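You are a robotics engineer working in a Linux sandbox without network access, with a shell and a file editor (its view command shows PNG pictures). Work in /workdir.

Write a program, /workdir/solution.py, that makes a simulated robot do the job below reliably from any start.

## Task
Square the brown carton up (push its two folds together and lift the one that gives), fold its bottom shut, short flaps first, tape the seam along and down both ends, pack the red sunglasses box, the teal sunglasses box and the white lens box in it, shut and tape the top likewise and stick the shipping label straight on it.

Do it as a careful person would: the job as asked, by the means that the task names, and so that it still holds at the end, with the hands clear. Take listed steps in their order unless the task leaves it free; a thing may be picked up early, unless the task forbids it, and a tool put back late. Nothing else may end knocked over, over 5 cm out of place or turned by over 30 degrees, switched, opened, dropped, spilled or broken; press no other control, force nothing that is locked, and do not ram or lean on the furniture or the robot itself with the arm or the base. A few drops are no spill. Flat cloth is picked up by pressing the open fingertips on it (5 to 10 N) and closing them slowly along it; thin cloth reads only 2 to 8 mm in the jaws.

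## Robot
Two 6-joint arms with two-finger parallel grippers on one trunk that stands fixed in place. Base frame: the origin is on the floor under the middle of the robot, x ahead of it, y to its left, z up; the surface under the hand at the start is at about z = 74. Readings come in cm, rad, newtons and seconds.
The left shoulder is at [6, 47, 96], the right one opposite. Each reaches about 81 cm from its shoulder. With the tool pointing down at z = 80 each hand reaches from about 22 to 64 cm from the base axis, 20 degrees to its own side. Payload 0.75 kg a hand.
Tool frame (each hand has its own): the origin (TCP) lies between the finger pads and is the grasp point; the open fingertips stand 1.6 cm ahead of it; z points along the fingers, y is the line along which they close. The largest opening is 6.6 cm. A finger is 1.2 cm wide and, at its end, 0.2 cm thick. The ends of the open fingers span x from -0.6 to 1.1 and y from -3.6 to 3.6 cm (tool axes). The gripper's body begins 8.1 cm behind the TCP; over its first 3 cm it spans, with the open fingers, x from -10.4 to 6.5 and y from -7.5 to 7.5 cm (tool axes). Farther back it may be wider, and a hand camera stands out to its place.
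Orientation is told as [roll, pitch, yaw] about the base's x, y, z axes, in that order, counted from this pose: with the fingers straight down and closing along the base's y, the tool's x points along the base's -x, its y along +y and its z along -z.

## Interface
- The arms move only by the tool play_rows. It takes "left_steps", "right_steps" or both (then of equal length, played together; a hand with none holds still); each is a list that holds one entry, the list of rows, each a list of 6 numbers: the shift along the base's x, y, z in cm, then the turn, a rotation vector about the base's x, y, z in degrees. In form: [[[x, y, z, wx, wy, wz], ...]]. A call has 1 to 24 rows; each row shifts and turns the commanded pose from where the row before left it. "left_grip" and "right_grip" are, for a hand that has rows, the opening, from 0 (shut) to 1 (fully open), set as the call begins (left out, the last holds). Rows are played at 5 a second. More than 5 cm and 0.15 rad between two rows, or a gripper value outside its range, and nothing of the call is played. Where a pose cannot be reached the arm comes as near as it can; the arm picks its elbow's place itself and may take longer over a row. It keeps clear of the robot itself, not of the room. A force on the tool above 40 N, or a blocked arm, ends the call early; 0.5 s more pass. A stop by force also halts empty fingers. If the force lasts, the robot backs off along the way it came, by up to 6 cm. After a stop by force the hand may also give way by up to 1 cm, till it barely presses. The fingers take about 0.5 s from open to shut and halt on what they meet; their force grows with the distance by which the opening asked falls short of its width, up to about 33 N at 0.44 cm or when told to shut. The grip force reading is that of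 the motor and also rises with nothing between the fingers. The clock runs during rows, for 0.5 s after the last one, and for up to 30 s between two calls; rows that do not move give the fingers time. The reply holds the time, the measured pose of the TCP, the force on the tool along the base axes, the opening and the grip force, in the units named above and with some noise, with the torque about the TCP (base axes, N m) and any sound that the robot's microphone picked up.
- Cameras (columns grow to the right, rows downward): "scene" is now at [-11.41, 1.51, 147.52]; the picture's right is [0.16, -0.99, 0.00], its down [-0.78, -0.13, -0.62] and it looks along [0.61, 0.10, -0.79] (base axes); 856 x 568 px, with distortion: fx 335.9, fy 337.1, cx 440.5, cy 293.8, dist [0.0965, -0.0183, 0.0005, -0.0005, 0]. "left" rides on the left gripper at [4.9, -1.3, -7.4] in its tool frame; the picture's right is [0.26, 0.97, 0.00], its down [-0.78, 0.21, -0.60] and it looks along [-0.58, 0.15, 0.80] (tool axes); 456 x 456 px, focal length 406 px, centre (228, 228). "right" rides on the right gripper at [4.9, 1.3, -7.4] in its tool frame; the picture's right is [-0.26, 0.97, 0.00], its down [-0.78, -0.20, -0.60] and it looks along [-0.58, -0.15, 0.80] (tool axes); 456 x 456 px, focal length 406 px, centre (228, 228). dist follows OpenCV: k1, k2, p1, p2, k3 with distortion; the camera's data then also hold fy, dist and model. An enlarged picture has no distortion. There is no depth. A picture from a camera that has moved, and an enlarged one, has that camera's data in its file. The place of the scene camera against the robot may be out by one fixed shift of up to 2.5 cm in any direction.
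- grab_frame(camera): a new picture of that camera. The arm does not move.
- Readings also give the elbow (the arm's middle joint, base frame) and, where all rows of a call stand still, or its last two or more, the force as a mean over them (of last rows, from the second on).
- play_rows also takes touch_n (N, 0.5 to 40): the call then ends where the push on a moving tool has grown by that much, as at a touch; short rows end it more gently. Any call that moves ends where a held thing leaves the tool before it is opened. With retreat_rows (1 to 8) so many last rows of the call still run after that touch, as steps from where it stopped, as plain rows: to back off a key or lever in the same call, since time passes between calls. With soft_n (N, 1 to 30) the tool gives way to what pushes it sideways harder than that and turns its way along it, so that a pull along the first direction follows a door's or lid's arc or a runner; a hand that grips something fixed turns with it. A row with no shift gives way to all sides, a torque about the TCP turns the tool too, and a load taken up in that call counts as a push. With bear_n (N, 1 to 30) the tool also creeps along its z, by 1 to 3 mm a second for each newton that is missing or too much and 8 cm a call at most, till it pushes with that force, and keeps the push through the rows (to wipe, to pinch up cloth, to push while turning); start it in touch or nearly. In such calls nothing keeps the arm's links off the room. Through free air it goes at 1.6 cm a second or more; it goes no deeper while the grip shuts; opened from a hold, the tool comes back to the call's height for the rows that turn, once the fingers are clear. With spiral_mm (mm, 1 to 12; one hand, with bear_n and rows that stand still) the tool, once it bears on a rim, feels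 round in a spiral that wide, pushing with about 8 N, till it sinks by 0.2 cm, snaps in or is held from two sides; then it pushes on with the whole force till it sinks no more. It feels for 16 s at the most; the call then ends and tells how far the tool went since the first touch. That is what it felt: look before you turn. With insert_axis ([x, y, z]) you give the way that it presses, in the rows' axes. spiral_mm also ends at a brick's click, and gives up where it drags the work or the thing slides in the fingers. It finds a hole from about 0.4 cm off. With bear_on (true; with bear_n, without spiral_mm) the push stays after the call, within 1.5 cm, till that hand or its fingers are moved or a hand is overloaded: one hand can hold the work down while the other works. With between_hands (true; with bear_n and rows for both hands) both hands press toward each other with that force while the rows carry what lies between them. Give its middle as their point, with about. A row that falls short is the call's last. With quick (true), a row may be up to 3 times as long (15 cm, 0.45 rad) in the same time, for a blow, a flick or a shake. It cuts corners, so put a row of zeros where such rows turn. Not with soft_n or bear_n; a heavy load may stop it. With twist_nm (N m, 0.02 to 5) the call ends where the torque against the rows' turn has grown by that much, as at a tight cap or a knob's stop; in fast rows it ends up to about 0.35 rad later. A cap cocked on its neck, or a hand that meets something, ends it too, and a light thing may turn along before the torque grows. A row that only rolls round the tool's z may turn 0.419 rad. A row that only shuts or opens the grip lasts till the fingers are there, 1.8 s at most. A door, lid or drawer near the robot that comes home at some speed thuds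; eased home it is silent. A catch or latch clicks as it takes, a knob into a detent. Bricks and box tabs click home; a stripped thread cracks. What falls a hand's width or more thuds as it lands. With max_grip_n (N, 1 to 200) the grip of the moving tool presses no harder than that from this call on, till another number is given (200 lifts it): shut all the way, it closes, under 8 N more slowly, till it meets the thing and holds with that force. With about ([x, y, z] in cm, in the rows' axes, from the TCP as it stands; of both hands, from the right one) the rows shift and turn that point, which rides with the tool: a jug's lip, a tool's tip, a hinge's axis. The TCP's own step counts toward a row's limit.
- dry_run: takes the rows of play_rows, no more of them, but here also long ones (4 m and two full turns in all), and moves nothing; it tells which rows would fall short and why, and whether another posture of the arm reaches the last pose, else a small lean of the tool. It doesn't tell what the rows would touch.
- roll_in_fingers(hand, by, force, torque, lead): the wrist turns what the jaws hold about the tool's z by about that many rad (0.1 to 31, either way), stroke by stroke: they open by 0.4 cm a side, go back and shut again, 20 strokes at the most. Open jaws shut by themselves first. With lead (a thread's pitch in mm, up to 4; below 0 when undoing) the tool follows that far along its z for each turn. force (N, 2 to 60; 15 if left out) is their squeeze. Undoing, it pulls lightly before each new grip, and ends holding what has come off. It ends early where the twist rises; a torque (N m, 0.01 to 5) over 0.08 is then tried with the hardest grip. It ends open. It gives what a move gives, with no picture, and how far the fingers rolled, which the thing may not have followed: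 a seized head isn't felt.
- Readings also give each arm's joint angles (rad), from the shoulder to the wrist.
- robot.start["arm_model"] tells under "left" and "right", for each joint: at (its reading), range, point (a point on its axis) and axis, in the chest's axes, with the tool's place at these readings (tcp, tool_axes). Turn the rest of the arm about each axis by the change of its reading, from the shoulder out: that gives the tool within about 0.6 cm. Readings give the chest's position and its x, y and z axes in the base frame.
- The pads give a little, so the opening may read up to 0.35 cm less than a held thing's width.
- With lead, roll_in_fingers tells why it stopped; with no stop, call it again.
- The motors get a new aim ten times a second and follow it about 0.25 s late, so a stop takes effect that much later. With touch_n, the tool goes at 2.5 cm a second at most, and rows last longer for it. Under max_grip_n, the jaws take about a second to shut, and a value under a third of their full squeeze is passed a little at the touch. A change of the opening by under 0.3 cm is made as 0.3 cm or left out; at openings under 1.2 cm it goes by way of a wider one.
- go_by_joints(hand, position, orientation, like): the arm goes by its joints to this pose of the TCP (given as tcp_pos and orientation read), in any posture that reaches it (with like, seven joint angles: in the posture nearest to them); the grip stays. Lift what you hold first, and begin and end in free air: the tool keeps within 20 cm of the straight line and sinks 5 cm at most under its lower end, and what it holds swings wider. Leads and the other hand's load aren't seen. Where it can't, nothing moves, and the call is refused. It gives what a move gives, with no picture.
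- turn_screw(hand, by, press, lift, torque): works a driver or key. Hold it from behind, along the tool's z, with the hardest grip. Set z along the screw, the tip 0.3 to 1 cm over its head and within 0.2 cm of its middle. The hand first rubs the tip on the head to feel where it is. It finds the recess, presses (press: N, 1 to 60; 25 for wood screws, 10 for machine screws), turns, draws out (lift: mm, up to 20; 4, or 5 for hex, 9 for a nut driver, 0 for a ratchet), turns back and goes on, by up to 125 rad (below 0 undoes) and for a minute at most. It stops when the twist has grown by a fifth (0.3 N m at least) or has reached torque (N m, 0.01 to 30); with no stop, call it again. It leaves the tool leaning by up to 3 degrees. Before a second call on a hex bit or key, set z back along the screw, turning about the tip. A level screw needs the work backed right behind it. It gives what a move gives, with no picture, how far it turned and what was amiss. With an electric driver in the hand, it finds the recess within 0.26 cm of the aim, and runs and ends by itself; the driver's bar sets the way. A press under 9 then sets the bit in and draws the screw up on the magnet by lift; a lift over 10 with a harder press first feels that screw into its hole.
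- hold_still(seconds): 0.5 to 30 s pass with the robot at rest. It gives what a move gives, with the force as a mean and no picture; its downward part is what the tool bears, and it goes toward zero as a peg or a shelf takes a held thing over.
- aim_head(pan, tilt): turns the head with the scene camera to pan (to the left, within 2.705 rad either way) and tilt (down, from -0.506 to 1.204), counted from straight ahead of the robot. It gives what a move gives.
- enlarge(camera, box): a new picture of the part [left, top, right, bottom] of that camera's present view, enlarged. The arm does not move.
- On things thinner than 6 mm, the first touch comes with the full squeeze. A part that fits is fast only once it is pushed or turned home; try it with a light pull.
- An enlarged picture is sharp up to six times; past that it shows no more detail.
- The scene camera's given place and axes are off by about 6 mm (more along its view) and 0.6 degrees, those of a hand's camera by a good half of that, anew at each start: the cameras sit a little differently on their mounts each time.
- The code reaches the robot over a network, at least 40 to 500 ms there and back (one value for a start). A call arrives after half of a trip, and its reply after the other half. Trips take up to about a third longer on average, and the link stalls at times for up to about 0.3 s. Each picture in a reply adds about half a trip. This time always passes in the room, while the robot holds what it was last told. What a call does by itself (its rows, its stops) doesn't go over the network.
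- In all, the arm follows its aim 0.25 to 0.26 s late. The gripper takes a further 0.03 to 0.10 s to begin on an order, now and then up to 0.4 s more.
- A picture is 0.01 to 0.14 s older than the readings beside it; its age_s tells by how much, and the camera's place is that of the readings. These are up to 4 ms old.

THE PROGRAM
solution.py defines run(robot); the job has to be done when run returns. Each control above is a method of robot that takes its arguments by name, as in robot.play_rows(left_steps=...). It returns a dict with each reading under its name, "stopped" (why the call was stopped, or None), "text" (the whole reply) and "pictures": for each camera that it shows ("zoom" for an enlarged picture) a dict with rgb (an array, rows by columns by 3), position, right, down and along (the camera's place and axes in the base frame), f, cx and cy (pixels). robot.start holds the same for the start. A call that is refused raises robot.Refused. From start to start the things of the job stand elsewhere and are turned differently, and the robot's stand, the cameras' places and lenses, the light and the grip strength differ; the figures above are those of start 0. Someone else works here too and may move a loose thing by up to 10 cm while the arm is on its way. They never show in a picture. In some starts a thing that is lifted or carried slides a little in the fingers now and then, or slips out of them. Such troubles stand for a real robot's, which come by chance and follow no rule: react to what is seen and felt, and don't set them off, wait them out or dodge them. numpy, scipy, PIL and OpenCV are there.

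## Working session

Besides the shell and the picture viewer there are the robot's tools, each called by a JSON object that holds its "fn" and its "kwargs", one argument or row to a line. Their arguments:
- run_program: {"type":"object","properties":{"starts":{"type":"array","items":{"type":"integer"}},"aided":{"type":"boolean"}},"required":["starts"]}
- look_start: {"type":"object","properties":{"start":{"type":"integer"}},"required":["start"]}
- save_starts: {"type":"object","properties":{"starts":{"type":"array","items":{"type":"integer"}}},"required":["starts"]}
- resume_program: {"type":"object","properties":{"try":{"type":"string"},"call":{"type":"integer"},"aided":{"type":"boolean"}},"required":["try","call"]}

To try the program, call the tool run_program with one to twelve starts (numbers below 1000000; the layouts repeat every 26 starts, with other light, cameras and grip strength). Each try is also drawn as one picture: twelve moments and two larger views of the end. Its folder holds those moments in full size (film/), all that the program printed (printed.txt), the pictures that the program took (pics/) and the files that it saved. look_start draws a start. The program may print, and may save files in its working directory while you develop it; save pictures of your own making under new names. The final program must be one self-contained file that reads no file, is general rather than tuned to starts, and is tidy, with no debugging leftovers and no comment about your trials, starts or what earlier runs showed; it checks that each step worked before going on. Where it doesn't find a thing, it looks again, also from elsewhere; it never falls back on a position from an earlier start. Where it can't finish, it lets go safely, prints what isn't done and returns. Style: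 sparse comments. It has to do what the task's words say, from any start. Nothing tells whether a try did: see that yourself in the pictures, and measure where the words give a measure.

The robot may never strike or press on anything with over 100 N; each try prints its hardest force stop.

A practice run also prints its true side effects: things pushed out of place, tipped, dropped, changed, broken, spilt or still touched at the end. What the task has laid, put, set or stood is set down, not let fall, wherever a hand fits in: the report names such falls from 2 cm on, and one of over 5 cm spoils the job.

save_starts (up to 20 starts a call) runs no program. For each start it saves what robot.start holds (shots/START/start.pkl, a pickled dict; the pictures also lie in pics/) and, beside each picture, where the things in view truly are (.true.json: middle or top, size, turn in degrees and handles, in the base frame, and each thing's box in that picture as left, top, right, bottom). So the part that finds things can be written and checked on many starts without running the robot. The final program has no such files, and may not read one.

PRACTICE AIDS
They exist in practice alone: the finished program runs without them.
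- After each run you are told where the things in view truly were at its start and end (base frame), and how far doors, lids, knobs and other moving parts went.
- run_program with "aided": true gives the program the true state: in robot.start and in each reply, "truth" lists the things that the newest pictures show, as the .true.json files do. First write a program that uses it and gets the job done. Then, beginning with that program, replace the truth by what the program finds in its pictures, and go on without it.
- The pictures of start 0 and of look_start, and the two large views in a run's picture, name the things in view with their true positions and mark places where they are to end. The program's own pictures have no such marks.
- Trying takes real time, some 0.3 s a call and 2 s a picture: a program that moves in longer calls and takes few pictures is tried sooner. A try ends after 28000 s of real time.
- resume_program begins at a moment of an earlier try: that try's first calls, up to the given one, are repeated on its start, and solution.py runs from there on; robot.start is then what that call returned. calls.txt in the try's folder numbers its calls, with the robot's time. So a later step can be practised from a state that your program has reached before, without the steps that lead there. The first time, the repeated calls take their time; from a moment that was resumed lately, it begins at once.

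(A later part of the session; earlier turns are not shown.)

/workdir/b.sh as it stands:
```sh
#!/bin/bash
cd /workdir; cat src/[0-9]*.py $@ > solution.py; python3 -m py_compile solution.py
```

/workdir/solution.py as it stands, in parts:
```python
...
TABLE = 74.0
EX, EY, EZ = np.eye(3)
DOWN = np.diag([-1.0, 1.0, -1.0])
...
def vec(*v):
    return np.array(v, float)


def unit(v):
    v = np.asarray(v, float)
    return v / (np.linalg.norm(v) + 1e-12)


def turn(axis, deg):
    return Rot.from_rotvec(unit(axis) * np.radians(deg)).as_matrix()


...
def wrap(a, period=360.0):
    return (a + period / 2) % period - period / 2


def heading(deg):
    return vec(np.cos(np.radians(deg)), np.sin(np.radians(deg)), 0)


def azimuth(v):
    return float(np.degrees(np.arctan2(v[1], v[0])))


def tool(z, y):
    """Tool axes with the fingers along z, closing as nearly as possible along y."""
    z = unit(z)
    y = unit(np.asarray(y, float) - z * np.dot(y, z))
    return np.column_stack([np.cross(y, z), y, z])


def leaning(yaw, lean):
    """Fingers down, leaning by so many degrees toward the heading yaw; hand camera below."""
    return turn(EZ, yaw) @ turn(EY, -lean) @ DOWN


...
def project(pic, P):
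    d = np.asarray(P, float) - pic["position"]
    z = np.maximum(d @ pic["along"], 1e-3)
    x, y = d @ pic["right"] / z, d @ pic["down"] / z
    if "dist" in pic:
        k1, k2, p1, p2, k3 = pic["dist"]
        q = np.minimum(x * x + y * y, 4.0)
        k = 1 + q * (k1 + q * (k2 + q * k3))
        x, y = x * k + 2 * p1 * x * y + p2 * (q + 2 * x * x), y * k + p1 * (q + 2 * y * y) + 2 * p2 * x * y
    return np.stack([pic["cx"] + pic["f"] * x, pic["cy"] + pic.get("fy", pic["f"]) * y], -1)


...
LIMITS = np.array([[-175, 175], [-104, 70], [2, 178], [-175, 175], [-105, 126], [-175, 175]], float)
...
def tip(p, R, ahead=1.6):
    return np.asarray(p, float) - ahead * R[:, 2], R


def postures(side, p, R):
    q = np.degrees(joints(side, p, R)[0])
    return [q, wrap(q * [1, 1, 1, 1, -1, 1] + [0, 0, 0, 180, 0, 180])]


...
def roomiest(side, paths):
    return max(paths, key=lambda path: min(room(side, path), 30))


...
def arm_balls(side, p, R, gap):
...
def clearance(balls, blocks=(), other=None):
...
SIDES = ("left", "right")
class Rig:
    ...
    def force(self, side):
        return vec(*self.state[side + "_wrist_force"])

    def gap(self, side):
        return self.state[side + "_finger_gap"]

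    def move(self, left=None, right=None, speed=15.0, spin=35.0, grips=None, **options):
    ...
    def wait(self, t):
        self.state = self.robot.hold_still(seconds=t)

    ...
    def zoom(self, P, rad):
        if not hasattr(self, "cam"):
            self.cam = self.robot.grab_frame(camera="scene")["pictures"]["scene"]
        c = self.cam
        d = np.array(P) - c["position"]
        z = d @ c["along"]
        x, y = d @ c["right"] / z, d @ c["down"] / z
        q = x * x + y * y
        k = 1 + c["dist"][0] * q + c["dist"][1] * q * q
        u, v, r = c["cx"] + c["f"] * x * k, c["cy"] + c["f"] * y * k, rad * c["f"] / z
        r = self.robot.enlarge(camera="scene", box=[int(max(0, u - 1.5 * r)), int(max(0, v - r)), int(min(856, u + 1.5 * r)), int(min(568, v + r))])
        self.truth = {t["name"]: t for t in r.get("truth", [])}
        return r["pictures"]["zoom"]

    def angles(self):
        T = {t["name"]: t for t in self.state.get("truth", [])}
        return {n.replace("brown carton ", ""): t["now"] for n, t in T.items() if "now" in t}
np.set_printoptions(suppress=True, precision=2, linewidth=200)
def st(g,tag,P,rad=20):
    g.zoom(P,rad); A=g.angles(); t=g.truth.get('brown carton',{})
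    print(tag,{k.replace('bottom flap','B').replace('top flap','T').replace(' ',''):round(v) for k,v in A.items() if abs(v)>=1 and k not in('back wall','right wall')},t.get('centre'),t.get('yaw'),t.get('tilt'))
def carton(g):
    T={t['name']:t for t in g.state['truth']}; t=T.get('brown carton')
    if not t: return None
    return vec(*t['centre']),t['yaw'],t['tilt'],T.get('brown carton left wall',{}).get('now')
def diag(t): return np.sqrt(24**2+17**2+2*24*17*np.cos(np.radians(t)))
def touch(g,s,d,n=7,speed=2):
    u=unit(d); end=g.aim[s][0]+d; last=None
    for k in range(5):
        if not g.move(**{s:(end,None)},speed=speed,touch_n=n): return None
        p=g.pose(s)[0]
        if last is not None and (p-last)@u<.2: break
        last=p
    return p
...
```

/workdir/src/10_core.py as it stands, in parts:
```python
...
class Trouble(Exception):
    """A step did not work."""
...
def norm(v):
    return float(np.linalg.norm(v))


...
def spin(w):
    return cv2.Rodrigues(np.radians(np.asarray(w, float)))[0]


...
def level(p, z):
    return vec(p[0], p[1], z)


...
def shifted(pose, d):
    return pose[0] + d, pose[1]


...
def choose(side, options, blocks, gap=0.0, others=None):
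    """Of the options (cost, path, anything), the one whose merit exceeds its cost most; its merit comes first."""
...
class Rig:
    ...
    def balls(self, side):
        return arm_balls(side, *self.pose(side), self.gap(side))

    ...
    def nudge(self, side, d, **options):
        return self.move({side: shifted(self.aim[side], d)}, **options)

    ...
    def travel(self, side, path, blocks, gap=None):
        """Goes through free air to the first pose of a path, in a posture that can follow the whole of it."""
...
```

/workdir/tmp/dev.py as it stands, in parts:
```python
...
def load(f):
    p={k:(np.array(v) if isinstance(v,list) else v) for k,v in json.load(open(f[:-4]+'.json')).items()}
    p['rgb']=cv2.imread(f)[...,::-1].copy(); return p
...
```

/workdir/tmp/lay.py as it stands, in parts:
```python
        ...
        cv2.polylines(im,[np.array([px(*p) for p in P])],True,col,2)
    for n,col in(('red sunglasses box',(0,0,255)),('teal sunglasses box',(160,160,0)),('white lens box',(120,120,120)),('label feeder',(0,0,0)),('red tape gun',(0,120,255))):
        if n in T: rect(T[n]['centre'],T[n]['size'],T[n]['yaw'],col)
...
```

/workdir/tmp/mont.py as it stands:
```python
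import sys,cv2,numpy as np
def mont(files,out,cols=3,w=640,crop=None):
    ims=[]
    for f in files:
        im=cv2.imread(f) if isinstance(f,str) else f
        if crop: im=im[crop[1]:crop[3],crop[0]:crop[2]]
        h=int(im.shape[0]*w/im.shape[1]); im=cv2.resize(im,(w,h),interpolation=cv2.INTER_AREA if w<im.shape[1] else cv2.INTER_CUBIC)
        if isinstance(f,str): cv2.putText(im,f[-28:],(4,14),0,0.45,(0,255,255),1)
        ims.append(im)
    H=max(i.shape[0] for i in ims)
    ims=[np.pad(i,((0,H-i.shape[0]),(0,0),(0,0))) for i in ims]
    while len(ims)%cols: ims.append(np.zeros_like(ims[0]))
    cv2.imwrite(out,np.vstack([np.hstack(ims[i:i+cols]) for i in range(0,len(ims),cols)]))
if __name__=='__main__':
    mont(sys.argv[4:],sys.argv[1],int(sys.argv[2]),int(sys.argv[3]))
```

```bash
cd /workdir && mkdir -p dev && cat > src/20_things.py <<'EOF'


# ---------------------------------------------------------------- the things

BOXES = {"red": (16, 5.4, 4.2), "teal": (16, 5.4, 4.2), "white": (7, 5, 4)}
FLAPS = [("short", -1), ("short", 1), ("long", -1), ("long", 1)]
ON_FLAPS, ON_BOTTOM = TABLE + 13.6, TABLE + 5.46


class Item:
    """A thing that lies on the table."""

    def __init__(self, p, yaw, size):
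        self.centre, self.yaw, self.size = level(p, TABLE + size[2] / 2), yaw, vec(*size)
        self.axes = turn(EZ, yaw)

    def at(self, *local):
        return self.centre + self.axes @ local

    def block(self, room=0.0):
        return block(self.centre, self.axes, self.size + vec(2 * room, 2 * room, 0))

    def outline(self, room=0.0):
        x, y = self.size[:2] / 2 + room
        edge = [(t * x, k * y, 0) for t in np.linspace(-1, 1, 9) for k in (-1, 0, 1)]
        return self.centre + np.array(edge) @ self.axes.T


class Carton:
    """The tube of four walls: a runs along the long ones, b along the short ones and up to the flaps in work."""
    LONG, WIDE, WALL, FLAP, BOARD = 12.0, 8.5, 5.1, 8.5, 0.36

    def __init__(self, middle, a, up=EZ, corner=90.0, flaps=None):
        self.middle, self.a, self.up, self.corner = middle, a, up, corner
        self.b, self.yaw = turn(up, corner) @ a, azimuth(a)
        self.flaps = flaps or dict.fromkeys(FLAPS, 0.0)

    @classmethod
    def lying(cls, foot, yaw, corner):
        """On a long wall, whose middle is at foot, with the bottom flaps toward the robot."""
        a = heading(yaw)
        return cls(level(foot, TABLE + cls.BOARD) + cls.WIDE * (cos(corner) * a + sin(corner) * EZ), a, heading(yaw - 90), corner)

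    @property
    def foot(self):
        return level(self.middle - self.WIDE * self.b, TABLE)

    @property
    def top(self):
        return self.middle + (self.WALL + self.BOARD) * self.up

    def hinge(self, kind, k):
        """The middle of a flap's crease, the way into the carton from there and half the crease."""
        if kind == "short":
            centre = self.middle + k * self.LONG * self.a + (self.WALL - self.BOARD) * self.up
            return centre, k * np.cross(self.up, self.b), self.WIDE * self.b
        return self.middle + k * self.WIDE * self.b + self.WALL * self.up, -k * np.cross(self.up, self.a), self.LONG * self.a

    def on_flap(self, kind, k, angle, out, along=0.0):
        """A point on the outer face of a flap that is folded in by this angle."""
        H, u, half = self.hinge(kind, k)
        s, c = sin(angle), cos(angle)
        return H + along * unit(half) + out * (s * u + c * self.up) + self.BOARD * (s * self.up - c * u)

    def flap(self, kind, k, angle):
        H, u, half = self.hinge(kind, k)
        d = sin(angle) * u + cos(angle) * self.up
        axes = np.column_stack([unit(half), d, np.cross(unit(half), d)])
        return block(H + d * self.FLAP / 2, axes, (2 * norm(half), self.FLAP, 0.7))

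    def walls(self):
        found = []
        for flap in FLAPS:
            H, u, half = self.hinge(*flap)
            height = 2 * self.WALL + self.FLAP
            found.append(block(H - self.up * height / 2, np.column_stack([unit(half), self.up, u]), (2 * norm(half), height, 0.7)))
        return found

    def blocks(self, *without):
        return self.walls() + [self.flap(*flap, angle) for flap, angle in self.flaps.items() if flap not in without]


GUN = (30.7, 12.5, 5.8)
GUN_PARTS = [((-9.2, -1.7, 0), (12.4, 2.4, 3.4)), ((3.8, 1.0, 0), (10.6, 10.6, 5.8)), ((10, -3.6, 0), (10.8, 5.4, 5.8))]


def gun_blocks(centre, axes):
    return [block(centre + axes @ at, axes, size) for at, size in GUN_PARTS]
EOF
cat > src/50_job.py <<'EOF'


# ---------------------------------------------------------------- the job

def slope(R, way):
    """How far the shut fingers' face toward way overhangs (above 0) or slopes back, for each cm of height."""
    edges = np.array([(x, y, -1) for x in (0.16, -0.4) for y in (-0.45, 0.45)]) @ R.T
    return (edges @ way / np.maximum(edges[:, 2], 0.05)).max()


def arc(pose_at, start, end, step=12.0):
    return [pose_at(t) for t in np.linspace(start, end, int(abs(end - start) / step) + 2)[1:]]


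class Job:
    def __init__(self, robot):
        self.rig = Rig(robot)
        self.eye = Eye(self.rig)
        self.items, self.carton = {}, None

    # ------------------------------------------------------------ moving about

    def around(self, *without):
        """All that the arms have to keep clear of."""
        found = [STAND, block((self.near + 58, 0, TABLE), np.eye(3), (20, 200, 56))]
        for name, item in self.items.items():
            if name not in without:
                found += gun_blocks(item.centre, item.axes) if name == "gun" else [item.block()]
        return found + ([] if "carton" in without or self.carton is None else self.carton.blocks())

    def plan(self, side, options, blocks, gap=0.0, others=None):
        best = choose(side, options, blocks, gap, others)
        if best is None or best[0] < 0:
            raise Trouble("the %s arm finds no way to work there" % side)
        note("plan", side, round(best[0], 2), best[2:] if not callable(best[-1]) else "")
        return best[1] if len(best) == 2 else best[1:]

    def enter(self, side, path, gap=None):
        self.rig.travel(side, path, self.around(), gap)

    def rest(self, *sides):
        for side in sides or SIDES:
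            k = 1 if side == "left" else -1
            self.enter(side, [(vec(27, 52 * k, 108), DOWN)])

    # ------------------------------------------------------------ the flat carton

    def shift_flat(self, foot):
        """Drags the flat carton along the table under the open fingertips."""
        K, rig = self.carton, self.rig
        way = level(foot - K.foot, 0)
        p = level(K.middle, TABLE + 1.2)
        options = []
        for roll, lean in product(range(0, 360, 45), (0, 15, 30, -15, -30)):
            R = leaning(K.yaw + roll, lean)
            options.append((abs(lean) / 30, [tip(p + 7 * EZ, R), tip(p, R), tip(p + way, R), tip(p + way + 7 * EZ, R)]))
        path = self.plan("right", options, self.around("carton"), 5.0)
        self.enter("right", path, 5.0)
        rig.move({"right": shifted(path[1], 1.5 * EZ)}, speed=8)
        rig.touch("right", -4 * EZ)
        rig.nudge("right", way, speed=5, bear_n=6)
        rig.aim["right"] = rig.pose("right")
        rig.nudge("right", 7 * EZ)

    def open_up(self, height):
        """Pushes the folds together and lifts the right one. The height of that push has to be right within millimetres."""
        K, rig = self.carton, self.rig
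        a, foot = K.a, K.foot + 2.5 * K.up
        stop, start, crease = foot - 13.2 * a, foot + 30.6 * a, foot + 12 * a + 0.4 * EZ
        upright = Carton.lying(K.foot - a, K.yaw, 84).blocks()
        options = []
        for yaw, lean, roll in product(range(-60, 61, 20), (18, 25, 32, 39, 46), range(0, 360, 45)):
            R = leaning(K.yaw + yaw, lean, roll)
            cost = 6 * max(0, -0.12 - slope(R, a)) + abs(yaw) / 200
            for more in (0, 10, 20):
                late = tip(stop, turn(K.up, -more) @ R)
                if cost < 2 and clearance(arm_balls("left", *late), upright) > -0.3:
                    options.append((cost + more / 60, [tip(stop + 8 * EZ, R), tip(stop, R), late]))
                    break
        left = self.plan("left", options, self.around("carton"))

        def lifting(t):
            R = leaning(K.yaw + 180, np.interp(t, [15, 50, 80], [23, 45, 52]))
            return tip(crease + np.interp(t, [10, 45], [14.3, 15.3]) * (cos(t) * a + sin(t) * EZ), R)

        R = lifting(0)[1]
        self.enter("right", [tip(start + 9 * EZ, R), tip(start, R), lifting(50), lifting(85)], 0)
        self.enter("left", left, 0)
        rig.move({"left": shifted(left[1], 2 * EZ), "right": tip(start + 2.5 * EZ, R)}, speed=8)
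        ground = [rig.touch(side, -5 * EZ) for side in SIDES]
        if any(p is None for p in ground):
            raise Trouble("no table beside the carton")
        lag, lift = ground[1][2] - TABLE, height + 0.45
        for _ in range(5):
            rig.move({"right": tip(level(start, TABLE + lag - 0.8), R)}, speed=4)
            ready = tip(level(start, TABLE + lag + lift), R)
            rig.move({"right": ready}, speed=2)
            rig.nudge("right", -5.5 * a, speed=3)
            above = rig.tip("right")[2] - TABLE - lag
            note("push", round(above, 2), rig.force("right"), (rig.tip("right") - start) @ a)
            if abs(above - height) < 0.3:
                rig.nudge("right", 4 * EZ, speed=3)
                note("lift", rig.force("right"), (rig.tip("right") - start) @ a, self.eye.angles())
                if (rig.tip("right") - start) @ a < -4.4:
                    break
                rig.nudge("right", -4 * EZ, speed=3)
            lift += height - above
            rig.move({"right": ready}, speed=3)
        else:
            rig.move({side: shifted(rig.aim[side], 8 * EZ) for side in SIDES})
            return
        late = shifted(left[2], rig.aim["left"][0] - left[1][0])
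        rig.move({"right": arc(lifting, 12, 45)}, speed=5)
        rig.move({"right": arc(lifting, 45, 60)[-1], "left": late}, speed=5)
        rig.move({"right": arc(lifting, 60, 84)}, speed=5)
        rig.wait(8)
        note("open", self.eye.angles())
        rig.move({"right": arc(lifting, 84, 24)}, speed=8)
        rig.move({"right": [shifted(lifting(14), 5 * a + EZ), shifted(lifting(14), 6 * a + 10 * EZ)],
                  "left": [shifted(late, 1.5 * EZ - 0.5 * a), shifted(late, 10 * EZ - a)]}, speed=8)

    def stand_up(self, place, yaw):
        """Takes the lying tube by its upper bottom flap, stands it on end and bends its corners past square."""
        K, rig = self.carton, self.rig
        flap = ("long", 1)
        along, out = -4.0, 6.3
        grip = K.on_flap(*flap, 0, out, along) - 0.2 * EZ
        first = Carton(level(vec(self.near + 27, -20, 0).clip(None, 52), ON_FLAPS) - 8.5 * EX, -EY)
        last = Carton(level(place, ON_FLAPS), heading(yaw))

        def held(C, R, lift=0.0):
            Q = np.column_stack([C.a, C.up, np.cross(C.a, C.up)]) @ np.column_stack([K.a, K.up, np.cross(K.a, K.up)]).T
            return C.on_flap(*flap, 0, out, along) + lift * EZ, Q @ R

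        options = []
        for dip, aside, k in product((20, 28, 36, 44), range(-45, 46, 15), (1, -1)):
            flat = tool(turn(EZ, aside) @ -K.up, k * EZ)
            R = turn(K.a, -dip) @ flat
            path = [(grip + 4.5 * K.up + 7 * EZ, R), (grip + 4.5 * K.up + 0.5 * EZ, R), (grip, R), (grip + 15 * EZ - 2 * K.up, R),
                    held(first, flat, 8), held(first, flat), held(first, flat, 7), held(last, flat, 7), held(last, flat)]
            options.append((dip / 40 + abs(aside) / 90, path, dip, aside, k))
        path = self.plan("right", options, self.around("carton"), 5.0)[0]
        self.enter("right", path, 5.5)
        rig.move({"right": path[1:3]}, speed=7)
        self.eye.show("before pinch")
        rig.move({"right": shifted(path[2], 2.5 * EZ)}, speed=3, gaps={"right": 0})
        note("pinch", rig.gap("right"), self.eye.angles())
        rig.move({"right": path[3:5]}, speed=10, turning=25)
        self.eye.show("hanging")
        rig.move({"right": shifted(path[5], -0.5 * EZ)}, speed=5)
        self.eye.show("standing")
        corner = first.middle + 8.5 * first.b - 12 * first.a

        def shear(t, R):
            return tip(level(corner, ON_FLAPS + 8.5) - 13 * heading(first.yaw + t) - 0.8 * heading(first.yaw + t - 90), R)

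        options = []
        for aside, lean, roll, follow in product(range(-45, 46, 15), (30, 40, 50), range(0, 360, 45), (0.4, 0.7)):
            poses = [shear(t, leaning(first.yaw + aside + follow * (t - 90), lean, roll)) for t in (20, 20, 45, 70, 92, 112, 132)]
            poses[0] = shifted(poses[0], 9 * EZ)
            options.append((abs(aside) / 60 + abs(lean - 40) / 60, poses + [shifted(poses[-2], 9 * EZ)]))
        push = self.plan("left", options, self.around("carton"), 0, [rig.balls("right")])
        self.carton = Carton(level(corner, ON_FLAPS) + 12 * first.a - 8.5 * heading(first.yaw + 48), first.a, EZ, 48)
        self.enter("left", push, 0)
        rig.move({"left": push[1:-1]}, speed=6)
        rig.wait(10)
        self.eye.show("sheared")
        rig.move({"left": [push[-3], push[-1]]}, speed=8)
        self.carton = first
        self.rest("left")
        rig.move({"right": path[6:8]}, speed=10, turning=30)
        rig.move({"right": path[8]}, speed=5)
        rig.grip("right", 3.0)
        rig.nudge("right", 8 * EZ)
        self.carton = last
EOF
cat > dev/truth.py <<'EOF'


np.set_printoptions(suppress=True, precision=2, linewidth=200)


def note(*a):
    print("  ", *a)


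class Eye:
    def __init__(self, rig):
        self.rig, self.T, self.cam = rig, {}, None
        self.take(rig.state)

    def take(self, r):
        self.T.update({t["name"].replace("brown carton ", ""): t for t in r.get("truth", [])})
        return r

    def scene(self):
        self.cam = self.take(self.rig.robot.grab_frame(camera="scene"))["pictures"]["scene"]

    def zoom(self, P, rad):
        if self.cam is None:
            self.scene()
        c = self.cam
        d = np.array(P) - c["position"]
        z = d @ c["along"]
        x, y = d @ c["right"] / z, d @ c["down"] / z
        q = x * x + y * y
        k = 1 + c["dist"][0] * q + c["dist"][1] * q * q
        u, v, r = c["cx"] + c["f"] * x * k, c["cy"] + c["f"] * y * k, rad * c["f"] / z
        return self.take(self.rig.robot.enlarge(camera="scene", box=[int(max(0, u - 1.5 * r)), int(max(0, v - r)), int(min(856, u + 1.5 * r)), int(min(568, v + r))]))["pictures"]["zoom"]

    def angles(self):
        self.take(self.rig.state)
        return self.brief()

    def brief(self):
        t = self.T.get("brown carton", {})
        return {k.replace("bottom flap", "B").replace("top flap", "T").replace(" ", ""): round(v["now"]) for k, v in sorted(self.T.items())
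                if "now" in v and abs(v["now"]) >= 2 and k not in ("back wall", "right wall")}, t.get("centre"), t.get("yaw"), t.get("tilt")

    def show(self, tag, at=None, rad=24):
        self.take(self.rig.state)
        if at is None:
            at = (self.c("back wall") + self.c("left wall") + self.c("right wall") + self.c("brown carton")) / 4 + 2 * EZ
        self.zoom(at, rad)
        note(tag, *self.brief())

    def c(self, k):
        return vec(*self.T[k]["centre"]) if k in self.T else vec(42, -15, 80)

    def survey(self):
        self.scene()
        names = {"red sunglasses box": "red", "teal sunglasses box": "teal", "white lens box": "white", "red tape gun": "gun", "label feeder": "feeder"}
        return {v: Item(self.c(k), self.T[k]["yaw"], self.T[k]["size"]) for k, v in names.items() if k in self.T}

    def lying(self, prior=None):
        self.scene()
        t = self.T["left wall"]
        yaw = azimuth(t["axis"]) + 90
        b = cos(t["now"]) * heading(yaw) + sin(t["now"]) * EZ
        return Carton.lying(self.c("back wall") - 17 * b, wrap(yaw), t["now"])

    def standing(self, prior, tag="look"):
        self.show(tag, prior.middle + 3 * EZ)
        a, b = unit(level(self.c("right wall") - self.c("left wall"), 0)), unit(level(self.c("back wall") - self.c("brown carton"), 0))
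        names = dict(zip(FLAPS, ("left", "right", "front", "back")))
        end = "bottom" if self.T["left wall"]["axis"][2] > 0 else "top"
        if a @ prior.a < 0:
            a, names["short", -1], names["short", 1] = -a, "right", "left"
        if np.cross(a, b)[2] < 0:
            b, names["long", -1], names["long", 1] = -b, "back", "front"
        middle = (self.c("back wall") + self.c("brown carton")) / 2
        return Carton(level(middle, prior.middle[2]), a, EZ, wrap(azimuth(b) - azimuth(a)), {f: self.T["%s %s flap" % (n, end)]["now"] for f, n in names.items()})
EOF
cat > dev/t1.py <<'EOF'


def run(robot):
    j = Job(robot); j.near = NEAR
    j.items = j.eye.survey(); j.rest(); j.items = j.eye.survey(); j.carton = j.eye.lying()
    print(list(j.items), j.carton.middle, j.carton.yaw)
    if j.carton.middle[0] < 44:
        j.shift_flat(j.carton.foot + (46 - j.carton.middle[0]) * EX); j.carton = j.eye.lying(); print(j.carton.middle, j.carton.yaw)
    j.open_up(0.42); j.carton = j.eye.lying(); j.eye.show("lying")
    j.stand_up(vec(max(41, j.near + 17), -12, 0), 140)
    j.rest("right"); j.eye.standing(j.carton)
EOF
cat > tmp/fake.py <<'EOF'
"""offline robot: perfect tracking, truth frozen; for checking plans"""
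import numpy as np, pickle, json, glob
from scipy.spatial.transform import Rotation
class Fake:
    class Refused(Exception): pass
    def __init__(s, S, k):
        s.S=S; s.start=pickle.load(open(f'/workdir/shots/{k}/start.pkl','rb')); s.st=dict(s.start); s.n=0
        T={}
        for f in glob.glob(f'/workdir/shots/{k}/pics/*.true.json'):
            d=json.load(open(f)); d=d if isinstance(d,list) else d.get('things',d)
            for t in d: T[t['name']]=t
        s.st['truth']=s.start['truth']=list(T.values()); s.st['text']=''; s.st['stopped']=None
        s.st['pictures']=dict(s.start['pictures'],zoom=None)
    def pose(s,side): return np.array(s.st[side+'_tcp_pos']), Rotation.from_euler('xyz',s.st[side+'_orientation']).as_matrix()@s.S.DOWN
    def q(s,side):
        q=np.degrees(np.delete(s.st[side+'_joint angles'],2)); return q*[-1,1,1,-1,1,-1] if side=='left' else q
    def put(s,side,p,R,like):
        S=s.S; both,spare=S.postures(side,p,R); q=min((like+S.wrap(c-like) for c in both),key=lambda c:np.abs(c-like)[3:].sum())
        if spare<0 or (q<S.LIMITS[:,0]-1).any() or (q>S.LIMITS[:,1]+1).any(): print('      !! limit',side,p.round(1),q.round(),round(spare,1))
        s.st[side+'_tcp_pos']=p; s.st[side+'_orientation']=Rotation.from_matrix(R@S.DOWN).as_euler('xyz')
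        s.st[side+'_joint angles']=np.radians(np.insert(q*[-1,1,1,-1,1,-1] if side=='left' else q,2,0))
    def play_rows(s,**kw):
        s.st=dict(s.st,stopped=None); s.n+=1
        for side in('left','right'):
            if side+'_grip' in kw: s.st[side+'_finger_gap']=6.6*kw[side+'_grip']
            for r in kw.get(side+'_steps',[[]])[0]:
                assert np.linalg.norm(r[:3])<=5 and np.linalg.norm(r[3:])<=8.59,r
                p,R=s.pose(side); p=p+r[:3]; R=s.S.spin(r[3:])@R
                if 'touch_n' in kw and (p+1.6*R[:,2])[2]<74: s.st['stopped']='touch'; break
                s.put(side,p,R,s.q(side))
        return s.st
    def go_by_joints(s,hand,position,orientation,like):
        s.st=dict(s.st,stopped=None); q=np.degrees(np.delete(like,2)); q=q*[-1,1,1,-1,1,-1] if hand=='left' else q
        print('      hop',hand,s.q(hand).round(),q.round())
        s.put(hand,np.array(position),Rotation.from_euler('xyz',orientation).as_matrix()@s.S.DOWN,q); return s.st
    def grab_frame(s,**k): return s.st
    enlarge=hold_still=aim_head=grab_frame
EOF
cat > tmp/off1.py <<'EOF'
import sys,time; sys.path[:0]=['/workdir','/workdir/tmp']
import solution as S, numpy as np
from fake import Fake
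S.Eye.show=lambda *a,**k:None; S.Eye.angles=lambda s:''
for k in map(int,sys.argv[1:]):
    t=time.time(); print('== start',k); j=S.Job(Fake(S,k)); j.near=24
    j.items=j.eye.survey(); j.items={n:i for n,i in j.items.items() if n in('gun','feeder') or i.centre[1]>15}
    try:
        j.rest(); K=j.carton=j.eye.lying(); print(K.middle,K.yaw)
        if K.middle[0]<44:
            f=K.foot+(46-K.middle[0])*S.EX; j.shift_flat(f); K=j.carton=S.Carton.lying(f,K.yaw,2)
        j.open_up(.42); j.carton=S.Carton.lying(K.foot,K.yaw,21)
        j.stand_up(S.vec(41,-12,0),140); j.rest()
    except S.Trouble as e: print('TROUBLE',e)
    print('time',round(time.time()-t,1),'calls',j.rig.robot.n)
EOF
./b.sh dev/truth.py dev/t1.py && python3 tmp/off1.py 0 5 2 12 7 10
```

```text
== start 0
[43.62 -9.94 74.66] -73.73979529168807
   plan right 1.77 ()
   plan left 1.94 ()
      hop left [ 4. 12. 70.  0. 95. 13.] [  4.  12.  70. 135. -38.  -1.]
   push 0.87 [ 0.7  0.  -0.3] -5.499999999999982
   push 0.42 [ 0.7  0.  -0.3] -5.499999999999982
   lift [ 0.7  0.  -0.3] -5.499999999999982 
   open 
TROUBLE the right arm finds no way to work there
time 0.6 calls 34
== start 5
[ 49.9  -14.51  74.66] -90.0
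   plan left 2.0 ()
   push 0.87 [-0.6 -0.2 -0.7] -5.499999999999975
   push 0.42 [-0.6 -0.2 -0.7] -5.499999999999975
   lift [-0.6 -0.2 -0.7] -5.499999999999975 
   open 
   plan right 0.62 (28, 30, -1)
      hop right [   0.   12.   70.   26.   63. -102.] [  0.  12.  70.  29. -48. -86.]
   pinch 0.0 
   plan left 2.0 ()
time 1.0 calls 44
== start 2
[ 50.02 -27.56  74.66] -100.97224023781166
   plan left 0.82 ()
   push 0.87 [ 0.3 -0.6  1. ] -5.500000000000017
   push 0.42 [ 0.3 -0.6  1. ] -5.500000000000017
   lift [ 0.3 -0.6  1. ] -5.500000000000017 
   open 
   plan right 1.94 (36, 30, -1)
      hop right [  -6.   12.   70.   26.   63. -110.] [ -6.  12.  70.  27. -41. -81.]
   pinch 0.0 
   plan left 2.0 ()
time 0.9 calls 43
== start 12
[ 44.72 -34.89  74.66] -77.90524292298792
   plan left 0.9 ()
   push 0.87 [ 0.1 -0.5 -0.1] -5.499999999999994
   push 0.42 [ 0.1 -0.5 -0.1] -5.499999999999994
   lift [ 0.1 -0.5 -0.1] -5.499999999999994 
   open 
TROUBLE the right arm finds no way to work there
time 0.7 calls 25
== start 7
[ 41.82 -17.02  74.66] -113.72839107595257
   plan right 2.0 ()
   plan left 1.55 ()
   push 0.87 [ 0.3 -1.3  0.3] -5.499999999999993
   push 0.42 [ 0.3 -1.3  0.3] -5.499999999999993
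   lift [ 0.3 -1.3  0.3] -5.499999999999993 
   open 
TROUBLE the right arm finds no way to work there
time 0.5 calls 32
== start 10
[ 45.17 -24.47  74.66] -63.94650468950906
   plan left 2.0 ()
   push 0.87 [ 0.6 -0.4  0.1] -5.499999999999984
   push 0.42 [ 0.6 -0.4  0.1] -5.499999999999984
   lift [ 0.6 -0.4  0.1] -5.499999999999984 
   open 
TROUBLE the right arm finds no way to work there
time 0.7 calls 25
```

```bash
cd /workdir && cat > tmp/p4.py <<'EOF'
import sys,time; sys.path[:0]=['/workdir','/workdir/tmp']
from solution import *
for (x,y,yaw) in [(46,-10,-74),(46,-35,-78),(46,-17,-114),(46,-24,-64),(50,-14,-90),(50,-28,-101),(46,-32,-90),(46,-10,-110),(50,-10,-64)]:
    a=heading(yaw); K=Carton.lying(vec(x,y,0)-8.5*a,yaw,21); flap=('long',1); along,out=-4,6.3
    grip=K.on_flap(*flap,0,out,along)
    def held(C,R,lift=0.):
        Q=np.column_stack([C.a,C.up,np.cross(C.a,C.up)])@np.column_stack([K.a,K.up,np.cross(K.a,K.up)]).T
        return C.on_flap(*flap,0,out,along)+lift*EZ,Q@R
    res=[]
    for dip,aside,k in product((20,28,36,44,52),range(-45,46,15),(1,-1)):
        flat=tool(turn(EZ,aside)@-K.up,k*EZ); R=turn(K.a,-dip)@flat
        p1=[(grip+4.5*K.up+7*EZ,R),(grip+4.5*K.up+.5*EZ,R),(grip,R),(grip+15*EZ-2*K.up,R)]
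        c=min(clearance(arm_balls('right',*p,5),[STAND]) for p in p1); m1=roomiest('right',p1)[0]
        ms=[]
        for fx,fy,fyaw in((41,-8,-90),(41,-14,-90),(46,-8,-90),(46,-14,-90)):
            F=Carton(vec(fx,fy,ON_FLAPS),heading(fyaw)); ms.append(round(roomiest('right',p1+[held(F,flat,8),held(F,flat)])[0]))
        res.append((min(c*10,m1,max(ms)),dip,aside,k,round(c,1),round(m1),ms))
    print(x,y,yaw); [print('   ',r[1:]) for r in sorted(res,reverse=True)[:4]]
EOF
python3 tmp/p4.py
```

```text
46 -10 -74
    (52, 45, 1, np.float64(5.4), 36, [20, 36, -19, 7])
    (44, 45, 1, np.float64(5.0), 33, [20, 33, -19, 7])
    (52, 45, -1, np.float64(5.8), 36, [20, 32, -19, 7])
    (44, 45, -1, np.float64(5.3), 33, [20, 32, -19, 7])
46 -35 -78
    (52, 45, 1, np.float64(4.8), 29, [20, 29, -19, 7])
    (52, 45, -1, np.float64(4.8), 29, [20, 29, -19, 7])
    (44, 45, 1, np.float64(4.6), 27, [20, 27, -19, 7])
    (44, 45, -1, np.float64(4.6), 27, [20, 27, -19, 7])
46 -17 -114
    (52, 30, -1, np.float64(0.5), 47, [-16, 14, -52, -24])
    (44, 30, -1, np.float64(0.1), 44, [-16, 14, -52, -24])
    (28, 30, -1, np.float64(-0.0), 36, [-16, 14, -52, -24])
    (36, 30, -1, np.float64(-0.0), 41, [-16, 14, -52, -24])
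46 -24 -64
    (52, 45, 1, np.float64(5.4), 37, [20, 37, -19, 7])
    (44, 45, 1, np.float64(5.0), 35, [20, 35, -19, 7])
    (52, 45, -1, np.float64(5.8), 37, [20, 32, -19, 7])
    (44, 45, -1, np.float64(5.3), 35, [20, 32, -19, 7])
50 -14 -90
    (52, 45, -1, np.float64(5.8), 35, [20, 32, -19, 7])
    (44, 45, -1, np.float64(5.3), 33, [20, 32, -19, 7])
    (36, 45, -1, np.float64(4.8), 31, [20, 31, -19, 7])
    (28, 45, -1, np.float64(2.8), 29, [20, 29, -19, 7])
50 -28 -101
    (52, 45, 1, np.float64(4.8), 21, [20, 21, -19, 7])
    (52, 45, -1, np.float64(4.8), 21, [20, 21, -19, 7])
    (44, 45, -1, np.float64(4.6), 18, [18, 18, -19, 7])
    (36, 45, -1, np.float64(3.3), 16, [16, 16, -19, 7])
46 -32 -90
    (52, 45, 1, np.float64(2.2), 17, [17, 17, -19, 7])
    (52, 45, -1, np.float64(2.2), 17, [17, 17, -19, 7])
    (44, 45, 1, np.float64(2.0), 14, [14, 14, -19, 7])
    (44, 45, -1, np.float64(2.0), 14, [14, 14, -19, 7])
46 -10 -110
    (52, 30, -1, np.float64(0.4), 42, [-16, 14, -52, -24])
    (44, 45, -1, np.float64(0.2), 39, [5, -8, -19, -15])
    (36, 45, -1, np.float64(0.1), 36, [3, -14, -19, -35])
    (44, 30, -1, np.float64(-0.1), 40, [-16, 14, -52, -24])
50 -10 -64
    (52, 45, 1, np.float64(5.4), 38, [20, 38, -19, 7])
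    (44, 45, 1, np.float64(5.0), 37, [20, 37, -19, 7])
    (36, 45, 1, np.float64(4.6), 35, [20, 35, -19, 7])
    (52, 45, -1, np.float64(5.8), 38, [20, 32, -19, 7])
```

```bash
cd /workdir && python3 tmp/lay.py >/dev/null && python3 tmp/mont.py tmp/m2.png 4 480 $(for k in 1 2 3 4 6 7 8 9 10 11 12 5; do echo shots/$k/pics/000_scene.png; done); echo done
```

```text
done
```

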